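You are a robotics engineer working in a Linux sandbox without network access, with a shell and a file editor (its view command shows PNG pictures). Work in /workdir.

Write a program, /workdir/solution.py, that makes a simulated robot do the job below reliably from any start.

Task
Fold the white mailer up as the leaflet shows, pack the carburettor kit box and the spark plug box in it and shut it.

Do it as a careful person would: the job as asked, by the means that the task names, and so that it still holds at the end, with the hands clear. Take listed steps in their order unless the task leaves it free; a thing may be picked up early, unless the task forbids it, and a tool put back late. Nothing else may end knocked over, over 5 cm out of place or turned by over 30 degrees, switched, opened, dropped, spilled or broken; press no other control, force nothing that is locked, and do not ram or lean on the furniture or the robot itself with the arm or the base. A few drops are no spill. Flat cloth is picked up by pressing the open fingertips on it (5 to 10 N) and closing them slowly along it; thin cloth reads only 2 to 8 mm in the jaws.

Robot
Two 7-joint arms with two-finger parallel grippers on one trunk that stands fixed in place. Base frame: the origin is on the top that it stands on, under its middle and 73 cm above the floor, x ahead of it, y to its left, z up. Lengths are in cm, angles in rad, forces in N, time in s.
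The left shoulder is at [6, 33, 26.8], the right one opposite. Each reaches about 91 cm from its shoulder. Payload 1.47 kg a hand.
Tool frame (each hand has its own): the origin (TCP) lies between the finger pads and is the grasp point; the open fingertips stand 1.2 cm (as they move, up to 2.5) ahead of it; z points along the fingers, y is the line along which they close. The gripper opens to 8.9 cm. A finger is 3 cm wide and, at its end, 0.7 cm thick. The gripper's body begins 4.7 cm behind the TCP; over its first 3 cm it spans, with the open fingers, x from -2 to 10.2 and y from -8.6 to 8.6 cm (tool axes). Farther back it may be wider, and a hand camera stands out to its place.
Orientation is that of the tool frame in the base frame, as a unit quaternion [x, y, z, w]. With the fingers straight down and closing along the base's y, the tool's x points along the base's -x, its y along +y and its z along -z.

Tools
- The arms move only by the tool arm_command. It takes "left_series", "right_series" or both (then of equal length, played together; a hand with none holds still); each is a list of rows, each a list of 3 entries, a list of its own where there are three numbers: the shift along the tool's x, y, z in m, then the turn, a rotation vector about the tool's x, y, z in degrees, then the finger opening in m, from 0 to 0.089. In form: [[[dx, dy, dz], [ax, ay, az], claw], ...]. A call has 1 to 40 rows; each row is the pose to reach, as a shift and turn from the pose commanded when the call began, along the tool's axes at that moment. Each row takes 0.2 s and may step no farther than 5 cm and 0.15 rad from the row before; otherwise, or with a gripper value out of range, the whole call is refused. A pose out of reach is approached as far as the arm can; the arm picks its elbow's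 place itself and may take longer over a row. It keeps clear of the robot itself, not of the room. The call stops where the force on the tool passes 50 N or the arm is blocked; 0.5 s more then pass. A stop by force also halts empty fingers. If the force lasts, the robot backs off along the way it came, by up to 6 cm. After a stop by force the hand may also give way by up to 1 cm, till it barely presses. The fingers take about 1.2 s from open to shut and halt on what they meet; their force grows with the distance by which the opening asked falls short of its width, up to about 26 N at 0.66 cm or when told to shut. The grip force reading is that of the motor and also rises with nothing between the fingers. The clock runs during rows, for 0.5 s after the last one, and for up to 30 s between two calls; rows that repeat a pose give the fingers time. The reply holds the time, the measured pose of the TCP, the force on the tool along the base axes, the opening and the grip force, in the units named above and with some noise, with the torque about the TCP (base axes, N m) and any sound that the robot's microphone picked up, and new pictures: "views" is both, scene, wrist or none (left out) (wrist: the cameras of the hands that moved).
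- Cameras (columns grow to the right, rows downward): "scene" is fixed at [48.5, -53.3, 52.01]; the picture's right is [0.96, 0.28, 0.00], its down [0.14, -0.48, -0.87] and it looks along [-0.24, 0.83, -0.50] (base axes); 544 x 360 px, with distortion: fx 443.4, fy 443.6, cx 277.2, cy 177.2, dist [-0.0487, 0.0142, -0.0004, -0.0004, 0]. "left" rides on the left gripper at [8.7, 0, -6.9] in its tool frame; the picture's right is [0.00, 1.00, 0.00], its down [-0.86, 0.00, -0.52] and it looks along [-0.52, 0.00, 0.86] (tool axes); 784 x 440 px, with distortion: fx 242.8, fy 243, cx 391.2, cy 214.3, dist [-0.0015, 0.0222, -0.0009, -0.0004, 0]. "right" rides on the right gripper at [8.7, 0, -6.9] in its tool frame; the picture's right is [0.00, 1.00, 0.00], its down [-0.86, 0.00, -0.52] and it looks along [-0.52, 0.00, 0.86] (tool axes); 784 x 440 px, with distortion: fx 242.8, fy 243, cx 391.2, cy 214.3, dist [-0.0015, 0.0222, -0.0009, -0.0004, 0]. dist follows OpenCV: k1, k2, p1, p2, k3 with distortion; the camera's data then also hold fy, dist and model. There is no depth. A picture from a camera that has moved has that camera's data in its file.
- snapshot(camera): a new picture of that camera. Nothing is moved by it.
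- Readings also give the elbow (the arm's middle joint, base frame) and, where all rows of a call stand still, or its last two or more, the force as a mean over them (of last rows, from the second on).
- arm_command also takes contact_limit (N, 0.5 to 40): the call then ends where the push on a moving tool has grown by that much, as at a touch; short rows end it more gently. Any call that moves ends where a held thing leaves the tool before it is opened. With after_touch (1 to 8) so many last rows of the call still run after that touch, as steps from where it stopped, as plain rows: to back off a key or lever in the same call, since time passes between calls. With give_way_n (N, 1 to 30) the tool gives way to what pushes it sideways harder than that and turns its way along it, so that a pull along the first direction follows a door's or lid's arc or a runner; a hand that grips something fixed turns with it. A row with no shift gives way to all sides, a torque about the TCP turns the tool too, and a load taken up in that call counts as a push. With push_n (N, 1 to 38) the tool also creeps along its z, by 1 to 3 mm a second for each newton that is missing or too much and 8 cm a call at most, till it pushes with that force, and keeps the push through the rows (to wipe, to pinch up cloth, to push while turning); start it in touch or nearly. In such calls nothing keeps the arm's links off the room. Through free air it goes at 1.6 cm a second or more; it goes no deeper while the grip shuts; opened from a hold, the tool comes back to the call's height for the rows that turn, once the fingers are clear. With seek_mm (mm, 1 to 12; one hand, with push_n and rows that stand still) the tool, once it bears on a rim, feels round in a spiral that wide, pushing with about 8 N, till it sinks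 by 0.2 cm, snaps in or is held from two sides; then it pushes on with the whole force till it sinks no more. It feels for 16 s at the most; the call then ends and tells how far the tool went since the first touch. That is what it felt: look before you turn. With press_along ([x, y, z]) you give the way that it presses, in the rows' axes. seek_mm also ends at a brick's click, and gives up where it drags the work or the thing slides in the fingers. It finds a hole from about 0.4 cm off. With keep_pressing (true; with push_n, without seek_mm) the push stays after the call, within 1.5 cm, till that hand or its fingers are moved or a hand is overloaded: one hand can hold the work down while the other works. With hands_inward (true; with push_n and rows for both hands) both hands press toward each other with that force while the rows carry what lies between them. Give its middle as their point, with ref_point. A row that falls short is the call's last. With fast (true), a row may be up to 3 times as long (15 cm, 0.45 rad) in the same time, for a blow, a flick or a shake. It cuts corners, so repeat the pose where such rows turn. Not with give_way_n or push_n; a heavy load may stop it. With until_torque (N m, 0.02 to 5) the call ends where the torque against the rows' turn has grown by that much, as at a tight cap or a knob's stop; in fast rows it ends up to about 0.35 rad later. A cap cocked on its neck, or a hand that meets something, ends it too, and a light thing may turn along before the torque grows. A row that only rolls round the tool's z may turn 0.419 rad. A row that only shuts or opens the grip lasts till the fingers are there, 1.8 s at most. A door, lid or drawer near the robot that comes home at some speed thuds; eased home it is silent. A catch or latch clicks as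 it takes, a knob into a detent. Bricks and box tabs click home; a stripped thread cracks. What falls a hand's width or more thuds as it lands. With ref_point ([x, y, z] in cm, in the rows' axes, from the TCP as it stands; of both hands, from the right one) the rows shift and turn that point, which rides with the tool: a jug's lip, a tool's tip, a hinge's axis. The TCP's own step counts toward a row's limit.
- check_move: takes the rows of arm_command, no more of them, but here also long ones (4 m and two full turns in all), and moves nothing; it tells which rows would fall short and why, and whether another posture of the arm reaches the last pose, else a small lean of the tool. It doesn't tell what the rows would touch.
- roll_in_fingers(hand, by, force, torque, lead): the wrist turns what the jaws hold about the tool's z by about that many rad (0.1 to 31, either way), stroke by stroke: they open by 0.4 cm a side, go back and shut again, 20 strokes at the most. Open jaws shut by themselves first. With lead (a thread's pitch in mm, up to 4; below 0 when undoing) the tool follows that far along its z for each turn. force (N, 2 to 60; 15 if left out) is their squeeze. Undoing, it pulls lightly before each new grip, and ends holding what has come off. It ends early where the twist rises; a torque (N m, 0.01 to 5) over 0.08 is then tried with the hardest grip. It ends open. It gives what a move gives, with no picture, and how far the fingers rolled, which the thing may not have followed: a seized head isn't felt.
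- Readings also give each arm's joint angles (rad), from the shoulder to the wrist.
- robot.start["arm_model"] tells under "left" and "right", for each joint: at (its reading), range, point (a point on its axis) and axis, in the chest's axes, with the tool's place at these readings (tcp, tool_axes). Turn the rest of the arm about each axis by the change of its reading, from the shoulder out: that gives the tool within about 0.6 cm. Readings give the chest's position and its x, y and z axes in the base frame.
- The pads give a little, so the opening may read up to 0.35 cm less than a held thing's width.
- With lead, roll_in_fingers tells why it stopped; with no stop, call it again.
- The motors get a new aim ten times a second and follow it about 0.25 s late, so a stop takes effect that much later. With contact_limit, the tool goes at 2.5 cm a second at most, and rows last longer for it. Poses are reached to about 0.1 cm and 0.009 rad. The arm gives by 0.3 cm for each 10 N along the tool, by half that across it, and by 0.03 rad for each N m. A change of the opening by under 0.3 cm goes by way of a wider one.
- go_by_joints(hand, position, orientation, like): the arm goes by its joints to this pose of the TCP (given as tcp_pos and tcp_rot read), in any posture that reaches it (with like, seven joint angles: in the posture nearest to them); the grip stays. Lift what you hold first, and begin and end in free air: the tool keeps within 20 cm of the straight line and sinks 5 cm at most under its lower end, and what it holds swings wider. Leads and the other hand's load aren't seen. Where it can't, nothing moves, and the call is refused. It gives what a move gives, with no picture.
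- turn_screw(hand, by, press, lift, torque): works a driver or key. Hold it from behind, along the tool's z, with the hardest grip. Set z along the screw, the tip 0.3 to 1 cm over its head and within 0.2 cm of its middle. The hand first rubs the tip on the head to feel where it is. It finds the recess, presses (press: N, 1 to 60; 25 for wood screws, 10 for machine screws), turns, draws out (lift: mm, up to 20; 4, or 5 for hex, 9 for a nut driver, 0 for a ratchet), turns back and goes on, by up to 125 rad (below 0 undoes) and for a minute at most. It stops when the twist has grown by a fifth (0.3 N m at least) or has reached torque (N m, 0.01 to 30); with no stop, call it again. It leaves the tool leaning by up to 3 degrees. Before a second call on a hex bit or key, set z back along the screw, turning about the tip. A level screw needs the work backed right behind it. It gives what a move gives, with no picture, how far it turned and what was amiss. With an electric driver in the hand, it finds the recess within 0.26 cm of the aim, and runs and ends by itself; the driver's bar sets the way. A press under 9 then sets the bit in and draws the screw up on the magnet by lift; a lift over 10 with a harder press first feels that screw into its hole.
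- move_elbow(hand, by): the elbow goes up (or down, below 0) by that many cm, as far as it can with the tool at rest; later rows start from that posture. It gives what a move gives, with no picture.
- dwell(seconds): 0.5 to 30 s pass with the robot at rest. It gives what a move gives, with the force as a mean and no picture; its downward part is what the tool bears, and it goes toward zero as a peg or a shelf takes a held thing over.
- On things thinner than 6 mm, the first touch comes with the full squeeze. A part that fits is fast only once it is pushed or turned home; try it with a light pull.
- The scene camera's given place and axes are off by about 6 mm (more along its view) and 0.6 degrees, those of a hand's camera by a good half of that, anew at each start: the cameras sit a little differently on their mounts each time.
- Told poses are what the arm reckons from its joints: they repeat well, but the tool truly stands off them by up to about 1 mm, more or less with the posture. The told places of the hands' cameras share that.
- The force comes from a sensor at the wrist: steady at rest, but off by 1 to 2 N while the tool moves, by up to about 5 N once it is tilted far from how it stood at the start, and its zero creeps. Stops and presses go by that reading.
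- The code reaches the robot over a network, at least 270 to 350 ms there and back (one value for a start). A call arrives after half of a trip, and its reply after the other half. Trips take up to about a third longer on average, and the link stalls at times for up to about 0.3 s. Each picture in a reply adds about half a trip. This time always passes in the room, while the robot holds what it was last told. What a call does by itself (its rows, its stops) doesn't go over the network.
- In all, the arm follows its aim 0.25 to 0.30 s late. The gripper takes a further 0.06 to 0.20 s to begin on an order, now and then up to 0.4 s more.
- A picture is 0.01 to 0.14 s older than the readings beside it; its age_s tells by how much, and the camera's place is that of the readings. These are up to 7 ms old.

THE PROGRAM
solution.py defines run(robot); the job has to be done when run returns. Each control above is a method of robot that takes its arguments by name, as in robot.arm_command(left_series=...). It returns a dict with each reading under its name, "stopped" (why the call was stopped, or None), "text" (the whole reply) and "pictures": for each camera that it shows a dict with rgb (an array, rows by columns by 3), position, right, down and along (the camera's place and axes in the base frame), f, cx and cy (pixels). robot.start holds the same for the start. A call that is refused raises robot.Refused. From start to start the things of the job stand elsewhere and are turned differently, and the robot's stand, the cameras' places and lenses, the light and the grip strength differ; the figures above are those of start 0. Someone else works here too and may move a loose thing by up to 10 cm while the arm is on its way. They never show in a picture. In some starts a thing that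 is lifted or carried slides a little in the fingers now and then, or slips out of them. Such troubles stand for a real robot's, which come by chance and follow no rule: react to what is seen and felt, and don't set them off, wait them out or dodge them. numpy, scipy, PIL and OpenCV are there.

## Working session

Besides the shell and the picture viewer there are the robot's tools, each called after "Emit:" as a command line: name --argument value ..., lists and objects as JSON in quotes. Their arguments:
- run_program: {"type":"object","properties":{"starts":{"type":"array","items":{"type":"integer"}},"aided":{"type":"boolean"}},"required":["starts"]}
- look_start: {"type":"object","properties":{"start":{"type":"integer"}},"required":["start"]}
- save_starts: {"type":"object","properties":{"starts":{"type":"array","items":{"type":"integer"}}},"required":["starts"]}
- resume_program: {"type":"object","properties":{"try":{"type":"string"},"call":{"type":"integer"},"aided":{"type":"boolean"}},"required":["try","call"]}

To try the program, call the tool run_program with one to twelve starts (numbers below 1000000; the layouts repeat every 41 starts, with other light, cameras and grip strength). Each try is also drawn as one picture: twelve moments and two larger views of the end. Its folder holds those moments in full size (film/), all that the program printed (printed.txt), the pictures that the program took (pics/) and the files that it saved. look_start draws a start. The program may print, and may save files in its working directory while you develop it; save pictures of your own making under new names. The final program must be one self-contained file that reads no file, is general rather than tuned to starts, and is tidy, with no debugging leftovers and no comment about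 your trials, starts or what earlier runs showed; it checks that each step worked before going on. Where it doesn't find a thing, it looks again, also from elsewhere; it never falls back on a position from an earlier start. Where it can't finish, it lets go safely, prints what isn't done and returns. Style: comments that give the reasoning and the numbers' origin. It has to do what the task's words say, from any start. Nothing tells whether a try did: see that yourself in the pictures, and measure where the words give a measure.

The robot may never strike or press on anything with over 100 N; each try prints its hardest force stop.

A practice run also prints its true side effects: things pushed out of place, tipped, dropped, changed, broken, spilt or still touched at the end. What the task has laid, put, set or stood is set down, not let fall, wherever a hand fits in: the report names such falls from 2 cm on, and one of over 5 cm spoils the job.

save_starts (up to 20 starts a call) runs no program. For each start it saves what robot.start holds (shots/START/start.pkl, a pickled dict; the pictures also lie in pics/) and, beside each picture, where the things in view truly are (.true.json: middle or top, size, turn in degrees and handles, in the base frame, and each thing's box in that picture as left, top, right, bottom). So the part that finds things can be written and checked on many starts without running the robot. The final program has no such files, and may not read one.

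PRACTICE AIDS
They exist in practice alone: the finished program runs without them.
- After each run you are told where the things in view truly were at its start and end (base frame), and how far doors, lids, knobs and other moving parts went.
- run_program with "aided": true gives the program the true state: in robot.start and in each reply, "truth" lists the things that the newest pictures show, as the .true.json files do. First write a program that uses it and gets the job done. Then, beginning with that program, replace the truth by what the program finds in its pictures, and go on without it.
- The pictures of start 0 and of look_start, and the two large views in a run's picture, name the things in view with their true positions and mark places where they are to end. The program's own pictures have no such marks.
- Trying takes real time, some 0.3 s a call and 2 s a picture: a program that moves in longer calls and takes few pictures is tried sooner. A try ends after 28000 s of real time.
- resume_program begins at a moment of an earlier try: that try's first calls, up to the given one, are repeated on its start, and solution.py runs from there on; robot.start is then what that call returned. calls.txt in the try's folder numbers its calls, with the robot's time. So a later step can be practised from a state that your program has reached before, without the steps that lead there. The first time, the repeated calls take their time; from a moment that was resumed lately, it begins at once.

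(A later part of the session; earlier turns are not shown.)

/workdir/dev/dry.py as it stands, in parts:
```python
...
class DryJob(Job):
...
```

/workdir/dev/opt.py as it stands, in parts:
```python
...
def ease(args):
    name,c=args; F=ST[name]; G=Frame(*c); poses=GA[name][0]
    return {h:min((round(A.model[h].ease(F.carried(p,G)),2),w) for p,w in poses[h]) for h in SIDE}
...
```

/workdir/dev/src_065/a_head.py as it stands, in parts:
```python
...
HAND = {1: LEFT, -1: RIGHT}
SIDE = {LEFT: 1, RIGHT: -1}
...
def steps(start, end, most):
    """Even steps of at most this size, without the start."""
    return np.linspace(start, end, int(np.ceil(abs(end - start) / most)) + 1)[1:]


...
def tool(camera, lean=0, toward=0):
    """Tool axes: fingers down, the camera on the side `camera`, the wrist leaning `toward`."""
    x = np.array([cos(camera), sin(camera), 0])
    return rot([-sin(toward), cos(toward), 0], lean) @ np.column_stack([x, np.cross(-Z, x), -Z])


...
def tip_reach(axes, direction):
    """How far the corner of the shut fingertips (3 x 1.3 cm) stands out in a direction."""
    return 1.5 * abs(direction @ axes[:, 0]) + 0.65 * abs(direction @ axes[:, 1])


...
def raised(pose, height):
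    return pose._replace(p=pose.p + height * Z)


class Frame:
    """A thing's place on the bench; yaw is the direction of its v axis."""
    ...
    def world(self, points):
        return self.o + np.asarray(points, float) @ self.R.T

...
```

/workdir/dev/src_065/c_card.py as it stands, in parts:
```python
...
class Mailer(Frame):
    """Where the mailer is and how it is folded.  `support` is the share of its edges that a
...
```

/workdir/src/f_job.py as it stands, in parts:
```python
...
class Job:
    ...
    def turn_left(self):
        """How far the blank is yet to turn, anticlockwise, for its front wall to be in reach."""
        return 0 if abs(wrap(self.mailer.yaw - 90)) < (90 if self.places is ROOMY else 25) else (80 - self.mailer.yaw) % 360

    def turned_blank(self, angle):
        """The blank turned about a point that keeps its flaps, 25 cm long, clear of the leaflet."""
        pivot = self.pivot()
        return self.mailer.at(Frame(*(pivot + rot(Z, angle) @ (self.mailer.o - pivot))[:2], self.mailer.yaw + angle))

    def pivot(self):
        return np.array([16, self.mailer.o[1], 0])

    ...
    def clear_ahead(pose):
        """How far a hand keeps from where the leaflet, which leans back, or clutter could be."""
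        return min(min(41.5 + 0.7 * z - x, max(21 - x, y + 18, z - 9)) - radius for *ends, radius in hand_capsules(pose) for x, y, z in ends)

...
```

```bash
cd /workdir; sed -n 331,640p src/f_job.py
```

```text
    def lies_inside(self, view, kind):
        """Whether the carton's colour shows low down between the tray's walls."""
        spots = np.stack(np.meshgrid(np.arange(-4.5, 4.6, 0.25), np.arange(-8, 8.1, 0.25), [kind.size[2] + 2 * CARD]), -1).reshape(-1, 3)
        spots = self.mailer.world(spots[~self.mailer.hides(spots, units(self.mailer.local(view.eye) - spots))])
        area = view.sample(np.float32(coloured(view, kind)), view.project(spots[view.sees(spots)])).sum() * 0.25 ** 2
        return area > 2.0

    # ------------------------------------------------------------ the front and back walls

    def push_on(self, hand, direction):
        return self.mailer.R.T @ self.arms.force(hand) @ direction

    def press(self, hand, u, v, axes, force):
        """Hold a flat panel down with shut fingers.  The arm gives about 1 cm for 30 N, and also
        sideways; that is made up for, as a fingertip that slides under load jams."""
        at = self.mailer.pose
        tips = np.array([u, v, 2 * CARD + tip_reach(axes, Z)])
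        self.go(hand, at(tips + 3 * Z, axes), WAIT)
        need(self.go(hand, at(tips + 0.7 * Z, axes), WAIT, WAIT, contact_limit=TOUCH), 'something lies on the card')
        idle, tips = self.arms.force(hand), tips - 0.35 * Z
        for _ in range(9):
            self.go(hand, at(tips, axes), WAIT, WAIT, step=0.3)
            felt = (self.arms.force(hand) - idle) @ self.mailer.R
            if felt[2] > force - 4:
                return
            tips = tips + [*np.clip(0.03 * felt[:2], -0.2, 0.2), -min(0.45, (force - felt[2]) / 25)]
        raise Failed('the card cannot be held down')

    def turn_left(self):
        """How far the blank is yet to turn, anticlockwise, for its front wall to be in reach."""
        return 0 if abs(wrap(self.mailer.yaw - 90)) < (90 if self.places is ROOMY else 25) else (80 - self.mailer.yaw) % 360

    def turned_blank(self, angle):
        """The blank turned about a point that keeps its flaps, 25 cm long, clear of the leaflet."""
        pivot = self.pivot()
        return self.mailer.at(Frame(*(pivot + rot(Z, angle) @ (self.mailer.o - pivot))[:2], self.mailer.yaw + angle))

    def pivot(self):
        return np.array([16, self.mailer.o[1], 0])

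    def plan_stroke(self):
        """The longest push on the side of a flap that one hand can make while the other pins the
        blank: the angle, the pushing hand, its poses, and the axes of the pinning hand."""
        best = (0,)
        angles = np.r_[0, steps(0, self.turn_left(), 10)]
        edges = [((4.77, 19.5, 0), X), ((-4.77, -19.5, 0), -X), ((-17.5, 13.6, 0), Y)]
        for side, (point, outward), camera in itertools.product(HAND, edges, (0, 90, 180, 270)):
            axes, poses = tool(camera), []
            for angle in angles:
                pose = self.turned_blank(angle).pose(point + tip_reach(axes, outward) * outward + 0.05 * Z, axes)
                if self.clear_ahead(pose) < 1 or self.arms.model[HAND[side]].ease(*poses[-1:], pose) < 0.15:
                    break
                poses.append(pose)
            for toward, turn in itertools.product(range(0, 360, 60), (0, 90, -90)):
                pin = tool(turn, 20, toward)
                low = Frame(0, 0, 90).pose(self.pivot() + Z, pin)
                if angles[len(poses) - 1] <= best[0] or not poses or self.arms.model[HAND[-side]].ease(raised(low, 11), low) < 0.1:
                    continue
                free = list(itertools.takewhile(lambda pose: self.arms.gap_between({HAND[side]: pose, HAND[-side]: low}) > 3, poses))
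                if free and angles[len(free) - 1] > best[0]:
                    best = (angles[len(free) - 1], HAND[side], free, self.mailer.R @ outward, pin)
        need(best[0], 'the blank cannot be turned')
        return best

    @staticmethod
    def clear_ahead(pose):
        """How far a hand keeps from where the leaflet, which leans back, or clutter could be."""
        return min(min(41.5 + 0.7 * z - x, max(21 - x, y + 18, z - 9)) - radius for *ends, radius in hand_capsules(pose) for x, y, z in ends)

    def turn_blank(self):
        """Card slides as easily under a finger as on the bench, so it cannot be dragged.  It is
        pinned with one hand instead, and pushed round by its cut edges with the other."""
        for _ in range(10):
            if not self.turn_left():
                return
            angle, hand, poses, outward, pin = self.plan_stroke()
            holder, pivot, axes = HAND[-SIDE[hand]], self.mailer.local(self.pivot()), self.mailer.R.T @ pin
            before = poses[0]._replace(p=poses[0].p + outward)
            self.arms.travel(holder, self.mailer.pose(pivot + 12 * Z, axes))
            self.press(holder, *pivot[:2], axes, 11)
            self.arms.travel(hand, raised(before, 12))
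            need(self.go(hand, raised(before, 1), WAIT, contact_limit=TOUCH), 'something lies beside the blank')
            self.go(hand, before, WAIT, WAIT, *poses, WAIT, step=2)
            self.mailer = self.turned_blank(angle)
            self.arms.together({name: [raised(self.arms.aim[name], 12), WAIT] for name in SIDE})
            self.look(LEFT, RIGHT)
            self.home(hand, holder)
        raise Failed('the blank does not turn')

    def outer_pad(self, side, point, lean):
        """The pad of the outer of two open fingers at a point before the front wall's edge."""
        return self.mailer.pose(point - 1.6 * slope(-lean), rot(Y, lean) @ tool(-90 * side), 3.2)

    def pry(self, side, height, first_lean, plan):
        """Push the pad against the front wall's cut edge and take the edge up by friction.
        `plan` lists the wall's angle, the hand's lean and the push along the wall."""
        hand, hinge, radius, angle, lean = HAND[side], sided(side, HALF_DEPTH, PRY_V, height), 5.7, 0, first_lean
        self.go(hand, *[self.outer_pad(side, sided(side, 12.6, PRY_V, z), lean) for z in (3, 0.7)], WAIT, WAIT)
        idle = self.arms.force(hand) @ self.mailer.R
        self.go(hand, self.outer_pad(side, sided(side, 12.6, PRY_V, height), lean), WAIT,
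                self.outer_pad(side, hinge + radius * X, lean), WAIT, WAIT, step=0.3)
        for new_angle, new_lean, push in plan:
            excess = self.push_on(hand, slope(angle)) - idle @ slope(angle) - push
            new_radius = min(6.2, radius + np.clip(0.05 * excess, -0.25, 0.25))
            self.go(hand, *[self.outer_pad(side, hinge + np.interp(f, [0, 0.5], [radius, new_radius]) * slope(angle + (new_angle - angle) * f),
                                           lean + (new_lean - lean) * f) for f in (0.25, 0.5, 0.75, 1)], step=0.7)
            angle, lean, radius = new_angle, new_lean, new_radius

    def front_grip(self, fold, v, lean=0, opening=0, side=1):
        """A hand on the front wall, 3.4 cm deep, leaning toward its own side."""
        return self.mailer.bent({'front': fold}).pinch('front', sided(side, HALF_DEPTH + 2.9, v, CARD),
                                                       rot(Y, 90) @ tool(-90 * side, lean, 90 * side), opening)

    def plan_prying(self):
        """The side whose hand pries, and how the other presses, in line with the push, so that
        the arms do not meet.  An upright press is the firmest, so those come first."""
        best = (-np.inf,)
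        for side in HAND:
            prying = [self.outer_pad(side, sided(side, 15, PRY_V, 12), 6), self.outer_pad(side, sided(side, 11, PRY_V, 0), 6),
                      self.front_grip(50, PRY_V, 0, 3, side)]
            reach = self.arms.model[HAND[side]].ease(*prying)
            for (lean, toward), camera in itertools.product(((10, 180), (20, 180), (20, 225), (20, 250), (30, 225), (30, 250),
                                                             (30, 275), (20, 275), (20, 100)), (90, 270)):
                hold = sided(side, -2.5, PRY_V, 0), tool(camera * side, lean, toward * side)
                low, high = (self.mailer.pose(hold[0] + z * Z, hold[1]) for z in (1, 12))
                ease = min(reach, self.arms.model[HAND[-side]].ease(high, low),
                           *[self.arms.gap_between({HAND[side]: a, HAND[-side]: b}) / 25 for a, b in zip(prying, (high, low, low))])
                if ease > best[0] and not self.is_blocked(high):
                    best = (ease, side, *hold)
                if best[0] > 0.15:
                    return best
        return best

    def pry_front_wall(self):
        """Flat card cannot be pinched: one hand holds the floor down, the other pries.  Gives
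        the hand that then has the wall."""
        planned = self.mailer
        ease, side, hold, axes = self.plan_prying()
        need(ease > -0.1, 'the front wall is out of reach')
        hand, holder = HAND[side], HAND[-side]
        self.blocked.append(planned.pose(hold + 12 * Z, axes))
        self.arms.travel(holder, self.blocked[-1])
        self.arms.travel(hand, self.outer_pad(side, sided(side, 15, PRY_V, 12), 6))
        self.press(holder, *hold[:2], axes, 28)
        self.blocked.pop()
        need(self.look(LEFT, RIGHT).near(planned, 1.5, 8), 'the mailer has been moved')
        # The first lift leaves the edge high enough for the fingertip to get under it.
        self.pry(side, 0.05, 6, [(6, 6, 11), (16, 6, 11), (26, 6, 11)])
        self.go(hand, *[self.outer_pad(side, sided(side, u, PRY_V, 1.6), lean) for u, lean in ((11.2, 10), (12.6, 15))])
        self.pry(side, 0.25, 15, [(7, 18, 9), (17, 30, 8), (30, 42, 5)])
        self.go(hand, self.outer_pad(side, sided(side, HALF_DEPTH, PRY_V, CARD) + 4.6 * slope(36), 45),
                self.front_grip(50, PRY_V, 0, 3, side), self.front_grip(50, PRY_V, 0, 0, side), WAIT, step=1)
        need(self.pinches(hand), 'the front wall did not come up')
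        self.mailer = self.mailer.bent({'front': 50})
        self.go(holder, raised(self.arms.aim[holder], 12))
        self.home(holder)
        return hand

    def take_front_wall(self, v, lean):
        self.take_hold('the front wall', [LEFT], lambda _, opening: self.front_grip(self.mailer.folds['front'], v, lean, opening),
                       3.2, 8, loose=['front', 'back'] if self.mailer.folds.get('back', 0) > 20 else ['front'])

    def crease_walls(self):
        """A crease springs back by half of its deepest fold.  So the floor is swung right over
        the back wall, which lies on the bench with the lid; laid flat again, it leaves the back
        wall standing at some 70 degrees.  The front wall is overbent likewise."""
        spread = self.places.spread
        self.slide(LEFT, spread)
        self.go(RIGHT, spread.pose([-17, -17, 16], tool(300, 25, 200), 0), WAIT)
        mailer = self.look(RIGHT, LEFT)
        need(self.pinches(LEFT) and mailer.near(spread, 3, 10), 'the front wall slipped out of the fingers')
        held, front, back = self.arms.aim[LEFT], mailer.folds['front'], mailer.folds.get('back', 0)

        def swing(start, end):
            # The front wall bends the other way meanwhile, which keeps the hand within reach.
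            # Past upright, the hand bears down a little, so that the crease cannot slide away.
            bent = [(a, mailer.bent({'front': np.interp(a, [0, 40, 100, 145], [front, 15, -18, -23])})) for a in steps(start, end, 6)]
            return [raised(mailer.swung(mailer.riding('front', held, state), [-HALF_DEPTH, 0, CARD], -Y, a),
                           np.interp(a, [90, 112, 145], [0, -0.25, 0])) for a, state in bent]

        axes = tool(270, 42, 180)
        self.go(LEFT, WAIT, *swing(0, back))
        self.go(RIGHT, mailer.pose([-15, 1, 8], axes))
        self.press(RIGHT, -10.2, 1, axes, 15)
        self.go(LEFT, *swing(back, 112))
        self.go(RIGHT, mailer.pose([-15, 1, 5], axes), mailer.pose([-24, -8, 14], tool(270, 15, 180)))
        self.home(RIGHT)
        self.go(LEFT, *swing(112, 145))
        self.arms.dwell(20)
        self.go(LEFT, *swing(145, 0), held)
        self.mailer = mailer.bent({'back': 70})
        self.bend(LEFT, 'front', 112)
        self.arms.dwell(2)
        self.bend(LEFT, 'front', 58)
        need(self.pinches(LEFT), 'the front wall slipped out of the fingers')

    def raise_walls(self):
        # Below 45 degrees there is no room for a finger under the wall.
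        if self.mailer.folds.get('front', 0) < 45:
            self.make_room()
            self.turn_blank()
            if self.pry_front_wall() == RIGHT:
                # Creased, the wall stays up for the left hand to take over.
                self.slide(RIGHT, self.places.hand_over)
                self.bend(RIGHT, 'front', 105)
                self.arms.dwell(2)
                self.bend(RIGHT, 'front', 54)
                self.let_go(RIGHT, 3)
                self.home(RIGHT)
        if not self.pinches(LEFT):
            self.take_front_wall(PRY_V, 0)
        self.crease_walls()
        self.slide(LEFT, self.places.work[-1])
        self.let_go(LEFT, 3.2, 8)
        self.go(RIGHT, self.lookout(-1), WAIT)
        need(self.look(RIGHT, LEFT, loose=['back', 'front']).folds['back'] > 65, 'the back wall does not stay up')

    def hold_front_upright(self):
        """The left hand takes the wall's +v end, to leave the -v side to the other hand."""
        self.take_front_wall(5.3, 25)
        if not self.mailer.near(self.places.work[-1], 1.5, 4):
            self.slide(LEFT, self.places.work[-1])
        # Past upright, the front wall would be in the way of the side walls' tops.
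        self.bend(LEFT, 'front', 90)
        self.bend(LEFT, 'front', 86)
        self.go(RIGHT, self.lookout(-1), WAIT)
        self.look(RIGHT, LEFT, loose=['back'])

    # ------------------------------------------------------------ the ears

    def lookout(self, side):
        """From here a hand sees its side of the mailer, and comes down to it."""
        return self.mailer.pose(sided(side, -3, 20, 13), tool(0, 42, 90 * side))

    def ear_path(self, side, wall, first, last):
        """Shut fingertips push an ear round its crease, 3.4 cm out from it."""
        front = 1 if wall == 'front' else -1
        up, inward = (slope(self.mailer.folds[wall] + a) * [front, 1, 1] for a in (0, 90))
        hinge, path = sided(side, HALF_DEPTH * front, EAR_HINGE, CARD) + 2.6 * up, []
        for angle in np.r_[first, steps(first, last, 13)]:
            # The hand leans outward, and off the lid while it is at the back.
            axes = rot(Y, np.interp(angle, [50, 110], [10, 25]) * (front < 0)) \
                @ tool(0, np.interp(angle, [65, 140], [50 - 5 * front, 22]), 90 * side)
            along = cos(angle) * side * Y + sin(angle) * inward
            outer = sin(angle) * side * Y - cos(angle) * inward
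            path.append(self.mailer.pose(hinge + 3.4 * along + (CARD + tip_reach(axes, outer)) * outer, axes))
        return path

    def fold_ears(self, side, back_fold):
        """Folded nearly flat against its wall, an ear springs back to about square."""
        hand, axes = HAND[side], tool(0, 48, 90 * side)

        def at(u, v, z):
            return self.mailer.pose(sided(side, u, v, z), axes)

        back, front = self.ear_path(side, 'back', -12, back_fold), self.ear_path(side, 'front', -12, 170)
        self.go(hand, at(-9, 18, 4), *back)
        self.arms.dwell(2)
        self.go(hand, *back[-2:5:-1], at(0, 17, 5), at(9, 17, 4), *front)
        self.arms.dwell(2)
        self.go(hand, *front[-2:5:-1], at(FLAP_U, 15, 5))
        self.mailer = self.mailer.bent({('back ear', side): back_fold / 2, ('front ear', side): 85})

    def ear_grip(self, u, z, width=2 * CARD, opening=0):
        return self.mailer.pose([u, -EAR_HINGE - 0.55 * (width > 1), z], tool(0, 20, 0), width, opening)

    def clasp_ears(self):
        """The right hand pinches both ears of its side at once, the back ear drawn down till the
        back wall is upright.  That holds both walls up and frees the left hand."""
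        self.fold_ears(-1, 140)
        ears = [('back ear', -1), ('front ear', -1)]
        self.go(RIGHT, self.lookout(-1), WAIT)
        back = self.look(RIGHT, LEFT, loose=['back'] + ears).folds['back']
        need(back > 63, 'the back wall has sunk back')
        # The ear's tip sinks by 1 cm for each 13 degrees that the wall rises.
        u, z = -1.3, 1.6 + (90 - back) / 13
        self.go(RIGHT, self.mailer.pose([2, -14, 10], tool(0, 20, 0), 5), self.ear_grip(u + 2.5, z + 6, 5, 5), WAIT,
                self.ear_grip(u, z, 5, 5), WAIT, self.ear_grip(u, z), WAIT, WAIT)
        need(self.pinches(RIGHT), 'the ears are not in the fingers')
        sink = (87.5 - back) / 13
        u, z = u + 0.8 * sink, z - sink
        self.go(RIGHT, self.ear_grip(u + 0.1, z - 0.7), WAIT, WAIT, self.ear_grip(u, z - 0.2), WAIT, step=0.25)
        self.mailer = self.mailer.bent({'back': 87, 'front': 87, **dict.fromkeys(ears, 90)})
        self.let_go(LEFT, 2.5)

    def true_up_walls(self):
        """The side wall's top only fits between the front and back walls if neither leans
        inward, and its tab only latches with the back wall above 82 degrees."""
        for _ in range(4):
            need(self.pinches(RIGHT), 'the ears slipped out of the fingers')
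            folds = self.look(LEFT, RIGHT, loose=['back', 'front']).folds
            need(min(folds['back'], folds['front']) > 76, 'an ear slipped out of the fingers')
            steepest = max(folds['back'], folds['front'])
            if steepest < 90 and folds['back'] > 84:
                return
            self.go(RIGHT, raised(self.arms.aim[RIGHT], (steepest - 88.5) / 13), WAIT, WAIT)
        need(steepest < 91 and folds['back'] > 82, 'the front and back walls do not stand upright')

    # ------------------------------------------------------------ the sides

    def raise_flap(self, side):
        """The holding hand tips the mailer by 6 degrees, so that a fingertip gets under the
        flap's end; the fingertip then swings the whole flap upright."""
        hand, holder, axes = HAND[side], HAND[-side], tool(0, 45, 90 * side)
        held = self.arms.aim[holder]

        def at(v, z):
            return self.mailer.pose(sided(side, FLAP_U, v, z), axes)

        arc = []
```

```bash
cd /workdir; sed -n 641,900p src/f_job.py; cat src/z_run.py; cat dev/h.py
```

```text
        for angle in steps(5, 90, 9):
            under = sided(side, 0, sin(angle), -cos(angle))
            clear = CARD + tip_reach(axes, under)
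            arc.append(at(HALF_WIDTH + 11.5 * cos(angle) + clear * sin(angle), CARD + 11.5 * sin(angle) - clear * cos(angle)))
        self.go(hand, at(26, 7), at(25, 1.1))
        self.go(holder, self.mailer.swung(held, sided(side, 0, -12, 0), side * X, 6))
        self.go(hand, at(21, 1.1))
        self.arms.together({hand: arc[:1] * 3, holder: [held]})
        self.go(hand, *arc[1:], *[at(*place) for place in ((9.9, 11), (8.5, 10), (7, 8.95))])

    def jaws(self, side, *rows):
        """A path of the open fingers across a side flap.  Each row: v and z of the inner
        fingertip, then of the outer."""
        def pose(inner, outer):
            apart = outer - inner
            return self.mailer.pose(sided(side, FLAP_U, *(inner + outer) / 2),
                                    tool(0, np.degrees(np.arctan2(-apart[1], apart[0])), 90 * side), np.linalg.norm(apart))

        rows = np.array(rows, float)
        return [pose(row[:2], row[2:]) for a, b in zip(rows, rows[1:])
                for row in np.linspace(a, b, int(np.abs(b - a).max() / 0.7) + 2)[1:]]

    def roll_flap(self, side):
        """The fingers come astride the flap.  The outer one keeps the outer wall upright while
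        the inner one rolls the rest over the ears and down."""
        hand, astride = HAND[side], (7, 8.95, 10.5, 5.45)
        if self.is_curled(side):
            self.go(hand, *self.jaws(side, (20, 16, 23.5, 12.5), (20, 13, 23.5, 7), (13, 8.5, 17, 2.5), (9.5, 9.5, 13.5, 4), astride), WAIT)
        else:
            self.raise_flap(side)
            self.go(hand, *self.jaws(side, (7, 8.95, 7.02, 8.93), astride), WAIT, WAIT, WAIT)
        # Should the tab not latch, the flap springs back to this curl.
        self.mailer = self.mailer.bent({('outer', side): 45, ('top', side): 49, ('inner', side): 55})
        self.go(hand, *self.jaws(side, astride, (6, 6.8, 9.6, 3.7), (5.8, 5, 9.55, 3.4), (6.2, 3.2, 9.55, 3.2)))

    def is_curled(self, side):
        return ('inner', side) in self.mailer.folds

    def astride(self, side, z, width, opening=None, u=-2):
        """Astride a side wall with the outer pad on its outer face, leaning off the lid."""
        return self.mailer.pose(sided(side, u, 9.48 - width / 2, z), tool(0, 26, 0), width, opening)

    def press_top(self, side, width, force, idle):
        """With the fingers this deep, the palm bears on the side wall's top."""
        z = 1.6 - force / 45
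        for _ in range(3):
            self.go(HAND[side], self.astride(side, z, width), WAIT, WAIT, step=0.2)
            missing = force - (self.push_on(HAND[side], Z) - idle)
            if missing < 4:
                break
            z -= min(0.5, missing / 24)

    def latch(self, side):
        """Squeeze the inner wall upright, then press the top down till the tab clicks home."""
        hand = HAND[side]
        self.arms.heard = ''
        self.go(hand, self.astride(side, 3, 3.4), self.astride(side, 1.9, 3.4), WAIT, step=1.5)
        idle = self.push_on(hand, Z)
        for _ in range(5):
            self.go(hand, self.astride(side, 1.9, 2.4), WAIT, WAIT)
            self.press_top(side, 2.4, 25, idle)
            self.go(hand, self.astride(side, 1.9, 2.4), WAIT, self.astride(side, 1.9, 1.1), self.astride(side, 1.9, 0.95, 0), WAIT, WAIT, step=0.25)
            self.go(hand, self.astride(side, 1.9, 1.4), WAIT, WAIT)
            self.press_top(side, 1.4, 28, idle)
            self.go(hand, self.astride(side, 2, 0.95, 1.5), WAIT)
            if 'click' in self.arms.heard:
                self.mailer = self.mailer.bent({(name, side): 90 for name in ('outer', 'top', 'inner', 'front ear', 'back ear')})
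                return
        raise Failed(f"the {hand} side wall's tab does not click into its slot")

    def first_side(self):
        self.hold_front_upright()
        self.clasp_ears()
        self.go(LEFT, self.places.work[1].pose([-3, 28, 17.5], tool(0, 10, 90)))
        self.slide(RIGHT, self.places.work[1])
        self.go(LEFT, self.lookout(1), WAIT)
        self.true_up_walls()
        if not self.is_curled(1):
            self.fold_ears(1, 170)
        self.roll_flap(1)
        self.latch(1)
        # The left hand takes over at the finished wall, which now keeps the front and the back up.
        self.go(LEFT, self.astride(1, 2.2, 0.95, 0), WAIT, WAIT)
        self.let_go(RIGHT, 3)
        self.go(RIGHT, self.places.work[-1].pose([-3, -24, 16], tool(0, 20, -90)))
        self.mailer = self.mailer.bent({'front': 86, 'back': 88, ('back ear', -1): 72, ('front ear', -1): 85})

    def take_side_wall(self, u, z):
        self.take_hold('the side wall', [LEFT], lambda side, opening: self.astride(side, z, 0.95, opening, u), 4, 11, 0.85)

    def restore(self, frame):
        """Slide the tray back to its place if it has been moved."""
        if not self.mailer.near(frame, 2.5, 8):
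            self.take_side_wall(2, 3.2)
            self.slide(LEFT, frame)
            self.let_go(LEFT, 3)
            self.home(LEFT)

    def second_side(self):
        if not self.pinches(LEFT, 0.85):
            self.take_side_wall(-2, 2.2)
        self.slide(LEFT, self.places.work[-1])
        self.go(RIGHT, self.lookout(-1), WAIT)
        self.look(RIGHT, LEFT, loose=['back', 'front', ('back ear', -1), ('front ear', -1)])
        need(self.pinches(LEFT, 0.85), 'the side wall slipped out of the fingers')
        if not self.is_curled(-1):
            # The back ear could not be overbent enough while its wall leant back.
            axes, path = tool(0, 48, -90), self.ear_path(-1, 'back', 60, 170)
            self.go(RIGHT, *[self.mailer.pose(point, axes) for point in ((0, -17, 9), (-1, -15, 3.5))], *path)
            self.arms.dwell(2)
            self.go(RIGHT, *path[-2::-1], self.mailer.pose([FLAP_U, -15, 5], axes))
        self.roll_flap(-1)
        self.latch(-1)
        self.mailer = self.mailer.bent({'front': 85, 'back': 89.5})
        self.arms.together({hand: [self.astride(side, 2.2, 0.95, 4), WAIT, WAIT, backed(self.astride(side, 2.2, 0.95, 4), 12)]
                            for hand, side in SIDE.items()})

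    # ------------------------------------------------------------ the lid

    def tuck_grip(self, opening=0):
        """The right hand pinches the tuck from its -v end."""
        return self.mailer.pinch('tuck', [-25.6, -4.8, CARD], np.column_stack([X, -Z, Y]), opening)

    def crease_tuck(self):
        """The left hand holds the tray, which is too light to stand against the crease."""
        self.take_side_wall(2, 3.2)
        self.slide(LEFT, self.places.tuck)
        self.take_hold('the tuck', [RIGHT], lambda _, opening: self.tuck_grip(opening), 3.5, 9)
        # Leaning the lid forward first keeps the hand's camera away from the pole.
        states = [{'lid': a} for a in steps(self.mailer.folds.get('lid', 0), 26, 6)] \
            + [{'back': 90, 'lid': 26 - a / 5, 'tuck': a} for a in steps(self.mailer.folds.get('tuck', 0), 84, 7)] \
            + [{'back': 91, 'lid': 10, 'tuck': a} for a in steps(84, 40, 7)]
        self.carry(RIGHT, 'tuck', *[self.mailer.bent(folds) for folds in states])
        need(self.pinches(RIGHT), 'the tuck slipped out of the fingers')
        self.let_go(RIGHT, 3)
        self.go(RIGHT, HOME[RIGHT]._replace(claw=3.5))
        self.mailer = self.mailer.bent({'lid': 7, 'tuck': 39})
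        self.slide(LEFT, self.places.square)
        self.let_go(LEFT, 3, 8)
        self.home(LEFT, RIGHT, opening=3.5)

    def wing_grip(self, side, opening=0):
        """A hand pinches a wing from the lid's free end, with its camera outward."""
        return self.mailer.pinch(('wing', side), sided(side, -17.85, WING_HINGE + 3.5, CARD),
                                 rot(Y, -90) @ tool(90 * side, 10, 90 * side), opening)

    def carry_by_wings(self, *goals):
        self.arms.together({hand: [self.mailer.riding(('wing', side), self.arms.aim[hand], goal) for goal in goals]
                            for hand, side in SIDE.items()})
        self.mailer = goals[-1]

    def enter_wings(self):
        """Both hands fold their wings a little past square and lower the lid by them, till the
        wings' round edges are between the side walls."""
        self.restore(self.places.square)
        self.take_hold('a wing', [LEFT, RIGHT], self.wing_grip, 3.5, 7, loose=['lid', 'tuck'])
        lid, wing = self.mailer.folds['lid'], self.mailer.folds.get(('wing', 1), 0)

        def state(lid_fold, wing_fold):
            return self.mailer.bent({'lid': lid_fold, ('wing', 1): wing_fold, ('wing', -1): wing_fold, 'tuck': 32})

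        self.carry_by_wings(*[state(np.interp(a, [wing, 96], [lid, 6]), a) for a in steps(wing, 96, 7)],
                            *[state(a, np.interp(a, [30, 45], [96, 92])) for a in steps(6, 45, 5)])
        self.carry_by_wings(*[self.mailer.at(frame) for frame in self.mailer.way_to(self.places.shut)])
        need(self.pinches(LEFT) and self.pinches(RIGHT), 'a wing slipped out of the fingers')

    def lid_point(self, lid, v=0):
        """On the lid's outer face, 2.5 cm behind the tuck's crease."""
        return self.mailer.bent({'lid': lid}).point_on('lid', [-18.9, v, 0])

    def over_tuck(self, lid, tuck, out=4.5, v=0):
        """The open right hand astride the tuck's crease: one fingertip on the lid, the other
        `out` cm along the tuck.  Closing it folds the tuck with nothing inside the box."""
        rear = self.lid_point(lid, v)
        apart = self.mailer.bent({'lid': lid, 'tuck': tuck}).point_on('tuck', [-21.4 - out, v, 0]) - rear
        axes = rot(Y, np.degrees(np.arctan2(-apart[2], apart[0]))) @ tool(270, 20, 270)
        return backed(self.mailer.pose(rear + apart / 2, axes, np.linalg.norm(apart)), 1.5 * sin(20))

    def thumb(self, lid, width=7):
        """The rear fingertip alone on the lid."""
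        pose = self.mailer.pose(self.lid_point(lid) + slope(-35) * width / 2, rot(Y, 35) @ tool(270, 20, 270), width)
        return backed(pose, 1.5 * sin(20))

    def backstop(self, u, v=0, z=4.5):
        return self.mailer.pose([u, v, z], rot(Y, -8) @ tool(75, 14, 90))

    def shut_lid(self):
        self.enter_wings()
        at = self.mailer.pose
        over = self.over_tuck(44, 32, v=-1.5)
        self.let_go(RIGHT, 1.6, 4)
        self.go(RIGHT, at([8, -15, 14], tool(0, 45, 0), 2), at([4, -10, 20], tool(300, 20, 330), 6.5), backed(over, 4), over, WAIT)
        # Folding the tuck pushes the box backward, so the left hand stands behind it.
        self.let_go(LEFT, 1.6, 4)
        self.go(LEFT, at([8, 17, 14], tool(0, 45, 0), 2), at([-3, 17, 14], tool(50, 5, 45)),
                self.backstop(-9, 9, 11), self.backstop(-8), self.backstop(-6.5), WAIT)
        # The tuck's tip passes behind the front wall at 114 degrees, with the lid near 60.
        self.go(RIGHT, *[self.over_tuck(np.interp(a, [90, 114], [45, 46]), a, v=np.interp(a, [32, 60], [-1.5, 0])) for a in steps(32, 114, 5)], WAIT)
        self.go(RIGHT, *[self.over_tuck(a, np.interp(a, [57, 67], [114, 106]), np.interp(a, [51, 67], [4.5, 2.6])) for a in steps(46, 67, 3)], WAIT)
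        self.go(RIGHT, self.thumb(68, 6), WAIT, *[self.thumb(a) for a in steps(68, 84, 4)], WAIT)
        idle = self.push_on(RIGHT, Z)
        for lid in (89, 92, 95, 97):
            self.go(RIGHT, self.thumb(lid), WAIT, WAIT)
            if self.push_on(RIGHT, Z) - idle > 8:
                break
        self.go(RIGHT, raised(self.thumb(89), 12))
        self.go(LEFT, self.backstop(-8), self.backstop(-9, 9, 11), at([-3, 17, 16], tool(50, 5, 45)), WAIT)
        self.mailer = self.mailer.bent({'lid': 90, 'tuck': 88, ('wing', 1): 89, ('wing', -1): 89})
        shut = self.look(LEFT, RIGHT, loose=['lid']).folds['lid'] > 85
        self.home(LEFT, RIGHT)
        need(shut, 'the lid does not stay shut')




# Each stage can begin with the hands free.  After a mishap the mailer is measured anew, with
# the folds that may have changed, and the stage is begun again.
STAGES = [('find the mailer and the two boxes', Job.survey, None),
          ('raise the front and back walls', Job.raise_walls, ['front', 'back']),
          ('fold the ears and the first side wall', Job.first_side, ['front', 'back']),
          ('fold the second side wall', Job.second_side, ['front', 'back']),
          ('pack the two boxes', Job.pack, []),
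          ('bend the tuck', Job.crease_tuck, ['lid', 'tuck']),
          ('shut the lid with its wings and tuck inside', Job.shut_lid, ['lid', 'tuck', ('wing', 1), ('wing', -1)])]
TRIES = 5


def attempt(job, stage, loose):
    for number in range(TRIES):
        try:
            if number and loose is not None:
                job.look(LEFT, RIGHT, loose=loose, thorough=True)
            stage(job)
            return True
        except (Failed, job.arms.robot.Refused) as trouble:
            print(f'Trouble: {trouble}.')
            with suppress(Failed, job.arms.robot.Refused):
                job.withdraw()
    return False


def run(robot):
    job = Job(robot)
    for number, (_, stage, loose) in enumerate(STAGES):
        if not attempt(job, stage, loose):
            print('Not done:', '; '.join(name for name, _, _ in STAGES[number:]) + '.')
            return
    print('The mailer is folded, packed and shut.')
# ---- dev harness
import pickle,sys,base64
NAMES={'front':'front wall','back':'back wall','lid':'lid','tuck':'tuck flap'}
for _s,_n in((1,'right'),(-1,'left')):
    for _k,_v in(('front ear','front ear'),('back ear','back ear'),('wing','lid wing'),('outer','outer wall'),('top','wall top'),('inner','inner wall')): NAMES[_k,_s]=_n+' '+_v
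def short(k): return k if isinstance(k,str) else ''.join(w[0] for w in k[0].split())+'+-'[k[1]<0]
def truth(r): return {t['name'].replace('white mailer','').strip() or 'base':t for t in r.get('truth',[])}
class Spy:
    def __init__(s,robot): s.r=robot; s.start=robot.start; s.Refused=robot.Refused; s.n=CALL0; s.T={}; s.log=open('log.txt','w'); s.last=robot.start
    def __getattr__(s,name):
        def f(**k):
            fr=sys._getframe(1); chain=[]
            while fr and len(chain)<2:
                if fr.f_code.co_name not in('dtogether','both','go','together','by_joints','travel','<listcomp>','f','view','dview','dlook','look'): chain.append(f'{fr.f_code.co_name}:{fr.f_lineno}')
                fr=fr.f_back
            s.n+=1
            try: r=getattr(s.r,name)(**k)
            except s.Refused as e: s.n-=1; print('REFUSED',chain,str(e)[:100]); raise
            s.last=r
            if name=='snapshot': s.T.update(truth(r)); return r
            hs=[h for h in SIDE if h+'_series' in k or k.get('hand')==h]
            note=[l[:150] for l in r['text'].split('\n') if 'allow a turn' not in l and not l.startswith(('left_','right_','chest','t:','truth','picture')) and l.strip()]
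            line=f"{s.n} {r['t']} {' '.join(chain)} "+' '.join(f"{h[0]}{r[h+'_tcp_pos']} F{r[h+'_contact_force']} w{r[h+'_opening']} q4={r[h+'_joint angles'][3]} q7={r[h+'_joint angles'][6]} el{np.round(r[h+'_elbow']).tolist()}" for h in hs)+f' {note}'
            print(line,file=s.log,flush=True)
            if (r['stopped'] and 'as much as was asked' not in r['stopped'] and 'held thing' not in r['stopped']) or 'lean' in r['text'].replace('lean of','') or 'thud' in r['text']: print('!',s.n,chain,[x[:110] for x in note if 'allow a turn' not in x and 'so far' not in x])
            return r
        return f
DATA=[]; PEND=[]
_view,_look,_together=Job.view,Job.look,Arms.together
def dview(j,hand):
    v=_view(j,hand); R=j.arms.robot
    PEND.append(dict(hand=hand,pic={k:(cv2.imencode('.png',x)[1] if k=='rgb' else x) for k,x in v.picture.items()},reading={k:x for k,x in j.arms.reading.items() if k not in('pictures','truth')},truth=truth(R.last),err=j.errors[hand].copy(),call=R.n,where=sys._getframe(1).f_code.co_name))
    DATA.append(PEND[-1]); return v
def report(j,tag,loose=()):
    T=j.arms.robot.T; M=j.mailer; out=f'{j.arms.robot.n} {tag} sup {M.support:.2f}'
    if 'base' in T:
        t=T['base']; d=M.R.T@(M.o-[*t['centre'][:2],0]); out+=f" at {t['centre'][:2]} {t['yaw']:.0f} err u{d[0]:.2f} v{d[1]:.2f} y{wrap(M.yaw-t['yaw']):.1f}"+(f" TILT {t['tilt']}" if t['tilt']>1 else '')
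        for k,n in NAMES.items():
            if n in T and (k in loose or abs(M.folds.get(k,0)-T[n]['now'])>3): out+=f" {short(k)}={M.folds.get(k,0):.0f}/{T[n]['now']:.0f}"
    else: out+=f' at {np.round(M.o[:2],1)} {M.yaw:.0f} '+' '.join(f'{short(k)}={M.folds.get(k,0):.0f}' for k in loose)
    print(out,file=j.arms.robot.log)
    bad='base' in T and (np.abs(d[:2]).max()>.35 or abs(wrap(M.yaw-T['base']['yaw']))>1.5 or any(abs(M.folds.get(k,0)-T[NAMES[k]]['now'])>4 for k in loose if isinstance(k,str) and NAMES[k] in T))
    if VERBOSE or bad or M.support<.5 or 'LOST' in tag: print(out)
def dlook(j,*hands,loose=(),**k):
    PEND.clear(); j.arms.robot.T={}; exp=j.mailer; tag=sys._getframe(1).f_code.co_name; err=None
    try: _look(j,*hands,loose=loose,**k)
    except Failed as e: err=e
    for d in PEND: d.update(tag=tag,look=PEND[0]['call'],loose=loose,expected=(*exp.o[:2],exp.yaw,exp.folds))
    report(j,tag+(' LOST' if err else ''),loose); T=j.arms.robot.T
    if RESCUE and 'base' in T:
        t=T['base']; G=Mailer(*t['centre'][:2],t['yaw'],{**exp.folds,**{k:T[NAMES[k]]['now'] for k in loose if NAMES[k] in T}})
        if err or not j.mailer.near(G,.4,1.6) or any(abs(G.folds.get(k,0)-j.mailer.folds.get(k,0))>3.5 for k in loose if isinstance(k,str)): print('   RESCUED'); j.mailer=G; err=None
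    if err: raise err
    return j.mailer
def dtogether(a,ways,*x,**k):
    ok=_together(a,ways,*x,**k)
    if not ok and not a.reading['stopped']: print('! SHORT',a.robot.n,list(ways))
    return ok
_withdraw=Job.withdraw
def dwithdraw(j): print('  withdraw at call',j.arms.robot.n); _withdraw(j)
Job.withdraw=dwithdraw
Job.view,Job.look,Arms.together=dview,dlook,dtogether
def pack_state(j): return dict(cramped=j.places is CRAMPED,err=j.errors,M=(*j.mailer.o[:2],j.mailer.yaw,j.mailer.folds),C={k.name:(*c.o[:2],c.yaw) for k,c in j.cartons.items()},aim={h:tuple(p) for h,p in j.arms.aim.items()},model=j.arms.robot.start['arm_model'],call=j.arms.robot.n)
def run(robot):
    if STATE: S=pickle.loads(base64.b64decode(STATE)); robot.start.setdefault('arm_model',S['model'])
    j=Job(Spy(robot)); states={}
    if STATE:
        j.places=CRAMPED if S.get('cramped') else ROOMY; j.errors=S['err']; j.mailer=Mailer(*S['M']); j.arms.aim={h:Pose(*p) for h,p in S['aim'].items()}
        j.cartons={k:Carton(*S['C'][k.name],k) for k in(CARBURETTOR_KIT,SPARK_PLUG)}
    try:
        names=[s[1].__name__ for s in STAGES]
        for _,stage,loose in STAGES[names.index(FIRST):names.index(LAST)+1]:
            name=stage.__name__
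            if j.mailer: states[name]=pickle.loads(pickle.dumps(pack_state(j)))
            print('==',name,j.arms.robot.n,j.arms.reading['t'],file=j.arms.robot.log)
            if not attempt(j,stage,loose): print('FAILED in',name,j.arms.robot.n); return
            if name=='survey':
                report(j,name); T=j.arms.robot.T
                for k,c in j.cartons.items():
                    if k.name in T and np.abs(c.o[:2]-T[k.name]['centre'][:2]).max()>.7: print('carton off',k.name,c.o[:2]-T[k.name]['centre'][:2])
        print('ALL DONE',j.arms.reading['t'])
    finally: pickle.dump(states,open('states.pkl','wb')); pickle.dump(DATA,open('data.pkl','wb'))
```

```bash
cd /workdir/dev; cat > dbg.py <<'E'
exec(open('/workdir/dev/dry.py').read().split("if __name__")[0])
for n,M in((10,Mailer(14.8,-1.2,-80,{})),(23,Mailer(9.6,15.1,-82,{})),(38,Mailer(15.4,14.7,-61,{}))):
    j=DryJob(M); print('layout',n,'turn',j.turn_left())
    angles=np.r_[0,steps(0,j.turn_left(),10)]
    edges=[((4.77,19.5,0),X),((-4.77,-19.5,0),-X),((-17.5,13.6,0),Y),((-23.5,7.75,0),Y),((11.45,7,0),X),((8,-13.75,0),-Y),((11.3,10,0),X)]
    for (point,outward) in edges:
        print(' edge',point,'at',np.round(M.world(point)[:2]),'arm',round(np.cross(M.world(point)-j.pivot(),-M.R@outward)[2],1))
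        for side,camera in itertools.product(HAND,(0,90,180,270)):
            axes=tool(camera); s=''
            for a in angles:
                pose=j.turned_blank(a).pose(point+tip_reach(axes,outward)*outward+0.05*Z,axes)
                c=j.clear_ahead(pose); e=j.arms.model[HAND[side]].ease(pose)
                s+='c' if c<1 else '.' if e<0 else '-' if e<.15 else '#'
            if '#' in s: print('   ',HAND[side][0],camera,s)
    for h in SIDE:
        s=[]
        for toward,turn in itertools.product(range(0,360,60),(0,90,-90,180)):
            low=Frame(0,0,90).pose(j.pivot()+Z,tool(turn,20,toward)); s.append((round(j.arms.model[h].ease(raised(low,11),low),2),toward,turn))
        print('  pin',h,sorted(s)[::-1][:6])
E
python dbg.py
```

```text
layout 10 turn 160
 edge (4.77, 19.5, 0) at [ 13. -21.] arm 19.3
    l 0 -cccccccc########
    l 90 .cccccc##########
    l 180 ccccccc#####-.-##
    l 270 .cccccc##########
    r 0 .cccccccc########
    r 90 .cccccc##########
    r 180 ccccccc##########
    r 270 .cccccc#####--.--
 edge (-4.77, -19.5, 0) at [16. 19.] arm 19.7
    r 0 ##..........--...
    r 90 #-...............
    r 180 ##...........-...
 edge (-17.5, 13.6, 0) at [ 34. -12.] arm 16.3
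    l 0 c#########-......
    l 90 cc########-......
    l 180 c#########-......
    l 270 c#-..-####-......
    r 0 c#--.-#######-...
    r 90 cc###########-...
    r 180 c##########-.....
    r 270 c############-...
 edge (-23.5, 7.75, 0) at [39. -5.] arm 22.3
    l 0 ccc#####-.......-
    l 90 ccc#####-.......-
    l 180 ccc#####-.......-
    l 270 ccc-..-#-........
    r 0 ccc-..--###......
    r 90 ccc########......
    r 180 ccc#######.......
    r 270 ccc########......
 edge (11.45, 7, 0) at [  5. -10.] arm 6.8
    l 0 .....ccccccc#####
    l 90 ....cccccc#######
    l 180 ....-ccccc-.-####
    l 270 ....-ccccc#######
    r 0 -....ccccccc#####
    r 90 -...cccccc#######
    r 180 -....ccccc#######
    r 270 .....ccccc##-.-##
 edge (8, -13.75, 0) at [ 5. 11.] arm 9.2
    l 180 --...........#ccc
 edge (11.3, 10, 0) at [  5. -13.] arm 9.8
    l 0 .....ccccccc#####
    l 90 ...ccccccc#######
    l 180 ...-#ccccc-.--###
    l 270 ...-#ccccc#######
    r 0 .....ccccccc#####
    r 90 ...ccccccc#######
    r 180 .....ccccc#######
    r 270 .....ccccc##-.-##
  pin left [(np.float64(0.68), 300, 0), (np.float64(0.65), 0, 0), (np.float64(0.53), 0, 90), (np.float64(0.53), 0, -90), (np.float64(0.48), 300, -90), (np.float64(0.38), 60, 90)]
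  pin right [(np.float64(0.62), 60, 0), (np.float64(0.58), 0, 0), (np.float64(0.53), 0, 90), (np.float64(0.53), 0, -90), (np.float64(0.42), 60, 90), (np.float64(0.32), 300, 90)]
layout 23 turn 162
 edge (4.77, 19.5, 0) at [ 8. -5.] arm 18.6
    l 0 ..################
    l 90 .-#########c#####-
    l 180 ..##############--
    l 270 ..-##############-
    r 0 ..###.-###########
    r 90 .-#########c######
    r 180 ..################
    r 270 ..-###########-..-
 edge (-4.77, -19.5, 0) at [12. 35.] arm 20.4
    l 0 .................#
    l 90 .........--......#
    l 270 .........--......#
    r 0 .................#
    r 90 .................#
 edge (-17.5, 13.6, 0) at [29.  4.] arm 11.2
    l 0 #########-........
    l 90 #########--.......
    l 180 #########-........
    l 270 ####-..----.......
    r 0 #####-.-#####.....
    r 90 #############-....
    r 180 #############.....
    r 270 ############-.....
 edge (-23.5, 7.75, 0) at [34. 11.] arm 17.2
    l 0 ######--..........
    l 90 #######-..........
    l 180 ######--..........
    l 270 ######--..........
    r 0 #####-..-#........
    r 90 ##########-.......
    r 180 ##########........
    r 270 ########-.........
 edge (11.45, 7, 0) at [-1.  7.] arm 6.1
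    l 0 ......############
    l 90 ......############
    l 180 ......#####--..--#
    l 270 ........##########
    r 0 ......--##########
    r 90 ......############
    r 180 ......############
    r 270 ........#####-..-#
 edge (8, -13.75, 0) at [-0. 28.] arm 14.3
    l 0 .....-......-#####
    l 90 .....--......#####
    l 180 .....-........-###
    l 270 .....--......#####
    r 0 ............-#####
    r 90 .............#####
    r 180 ..............-###
    r 270 .............##.-#
 edge (11.3, 10, 0) at [-0.  4.] arm 9.1
    l 0 .....-############
    l 90 .....#############
    l 180 .....-######--..--
    l 270 .......###########
    r 0 .....-.-##########
    r 90 .....#############
    r 180 .....-############
    r 270 .......######-..-#
  pin left [(np.float64(0.32), 300, 180), (np.float64(0.32), 300, 90), (np.float64(0.32), 300, 0), (np.float64(0.31), 300, -90), (np.float64(0.21), 240, 180), (np.float64(0.21), 240, 0)]
  pin right [(np.float64(0.79), 0, 180), (np.float64(0.79), 0, 0), (np.float64(0.62), 0, 90), (np.float64(0.48), 60, 180), (np.float64(0.48), 60, 0), (np.float64(0.47), 0, -90)]
layout 38 turn 141
 edge (4.77, 19.5, 0) at [21. -5.] arm 19.2
    l 0 ##############-.
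    l 90 #############--.
    l 180 ##############-.
    l 270 --###########--.
    r 0 ##-.-###########
    r 90 ################
    r 180 ###############-
    r 270 #############-.-
 edge (-4.77, -19.5, 0) at [10. 34.] arm 19.8
 edge (-17.5, 13.6, 0) at [37. 11.] arm 17.0
    l 0 ######--........
    l 90 #######-........
    l 180 ######--........
    l 270 ###--..-........
    r 0 ##-..-####......
    r 90 ##########......
    r 180 ##########......
    r 270 ########-.......
 edge (-23.5, 7.75, 0) at [40. 19.] arm 23.0
    l 0 c####-..........
    l 90 cc###--.........
    l 180 cc###-..........
    l 270 cc###--.........
    r 0 c##-............
    r 90 cc####..........
    r 180 cc####..........
    r 270 cc####..........
 edge (11.45, 7, 0) at [9. 3.] arm 6.7
    l 0 ...#############
    l 90 ..-#############
    l 180 ...#######-..-##
    l 270 ..---###########
    r 0 ...#--##########
    r 90 ..-#############
    r 180 ...#############
    r 270 ..---#######-.-#
 edge (8, -13.75, 0) at [ 2. 23.] arm 8.5
    l 0 ............####
    l 90 ....--......-###
    l 180 ..............-#
    l 270 ....--......-###
    r 0 ............####
    r 90 ............-###
    r 180 ..............-#
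    r 270 ............--.#
 edge (11.3, 10, 0) at [10.  0.] arm 9.7
    l 0 ..##############
    l 90 ..##############
    l 180 ..########--..-#
    l 270 ..--############
    r 0 ..#-.-##########
    r 90 ..##############
    r 180 ..##############
    r 270 ..--########-.--
  pin left [(np.float64(0.33), 300, 180), (np.float64(0.33), 300, 90), (np.float64(0.33), 300, 0), (np.float64(0.33), 300, -90), (np.float64(0.22), 240, 180), (np.float64(0.22), 240, 0)]
  pin right [(np.float64(0.79), 0, 180), (np.float64(0.79), 0, 0), (np.float64(0.64), 0, 90), (np.float64(0.49), 60, 180), (np.float64(0.49), 60, 0), (np.float64(0.48), 0, -90)]
```

Emit:
look_start --start 10

```text
t: 0.0
left_tcp_pos: [35.3, 16.94, 33.69]
left_tcp_rot: [0.0, 1.0, 0.0, 0.0]
left_contact_force: [0.0, 0.0, 0.0]
left_ft_torque: [0.0, 0.0, 0.0]
left_opening: 8.88
left_finger_force: 0.0
left_joint angles: [1.079, -0.553, -0.428, 2.185, -0.222, 1.471, -2.41]
left_elbow: [2.59, 43.99, 54.18]
right_tcp_pos: [44.25, -13.48, 24.65]
right_tcp_rot: [0.0, 1.0, 0.0, 0.0]
right_contact_force: [0.0, 0.0, 0.0]
right_ft_torque: [0.0, 0.0, 0.0]
right_opening: 8.88
right_finger_force: 0.0
right_joint angles: [0.909, -0.157, -0.414, 2.145, -0.068, 1.143, -2.615]
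right_elbow: [7.8, -34.2, 56.5]
chest position: [-0.01, 0.01, 26.81]
chest axes: [[1.0, 0.0, 0.0], [0.0, 1.0, 0.0], [0.0, 0.0, 1.0]]
pictures: runs/068_start10/pics/000_scene.png, runs/068_start10/pics/000_right.png, runs/068_start10/pics/000_left.png
```

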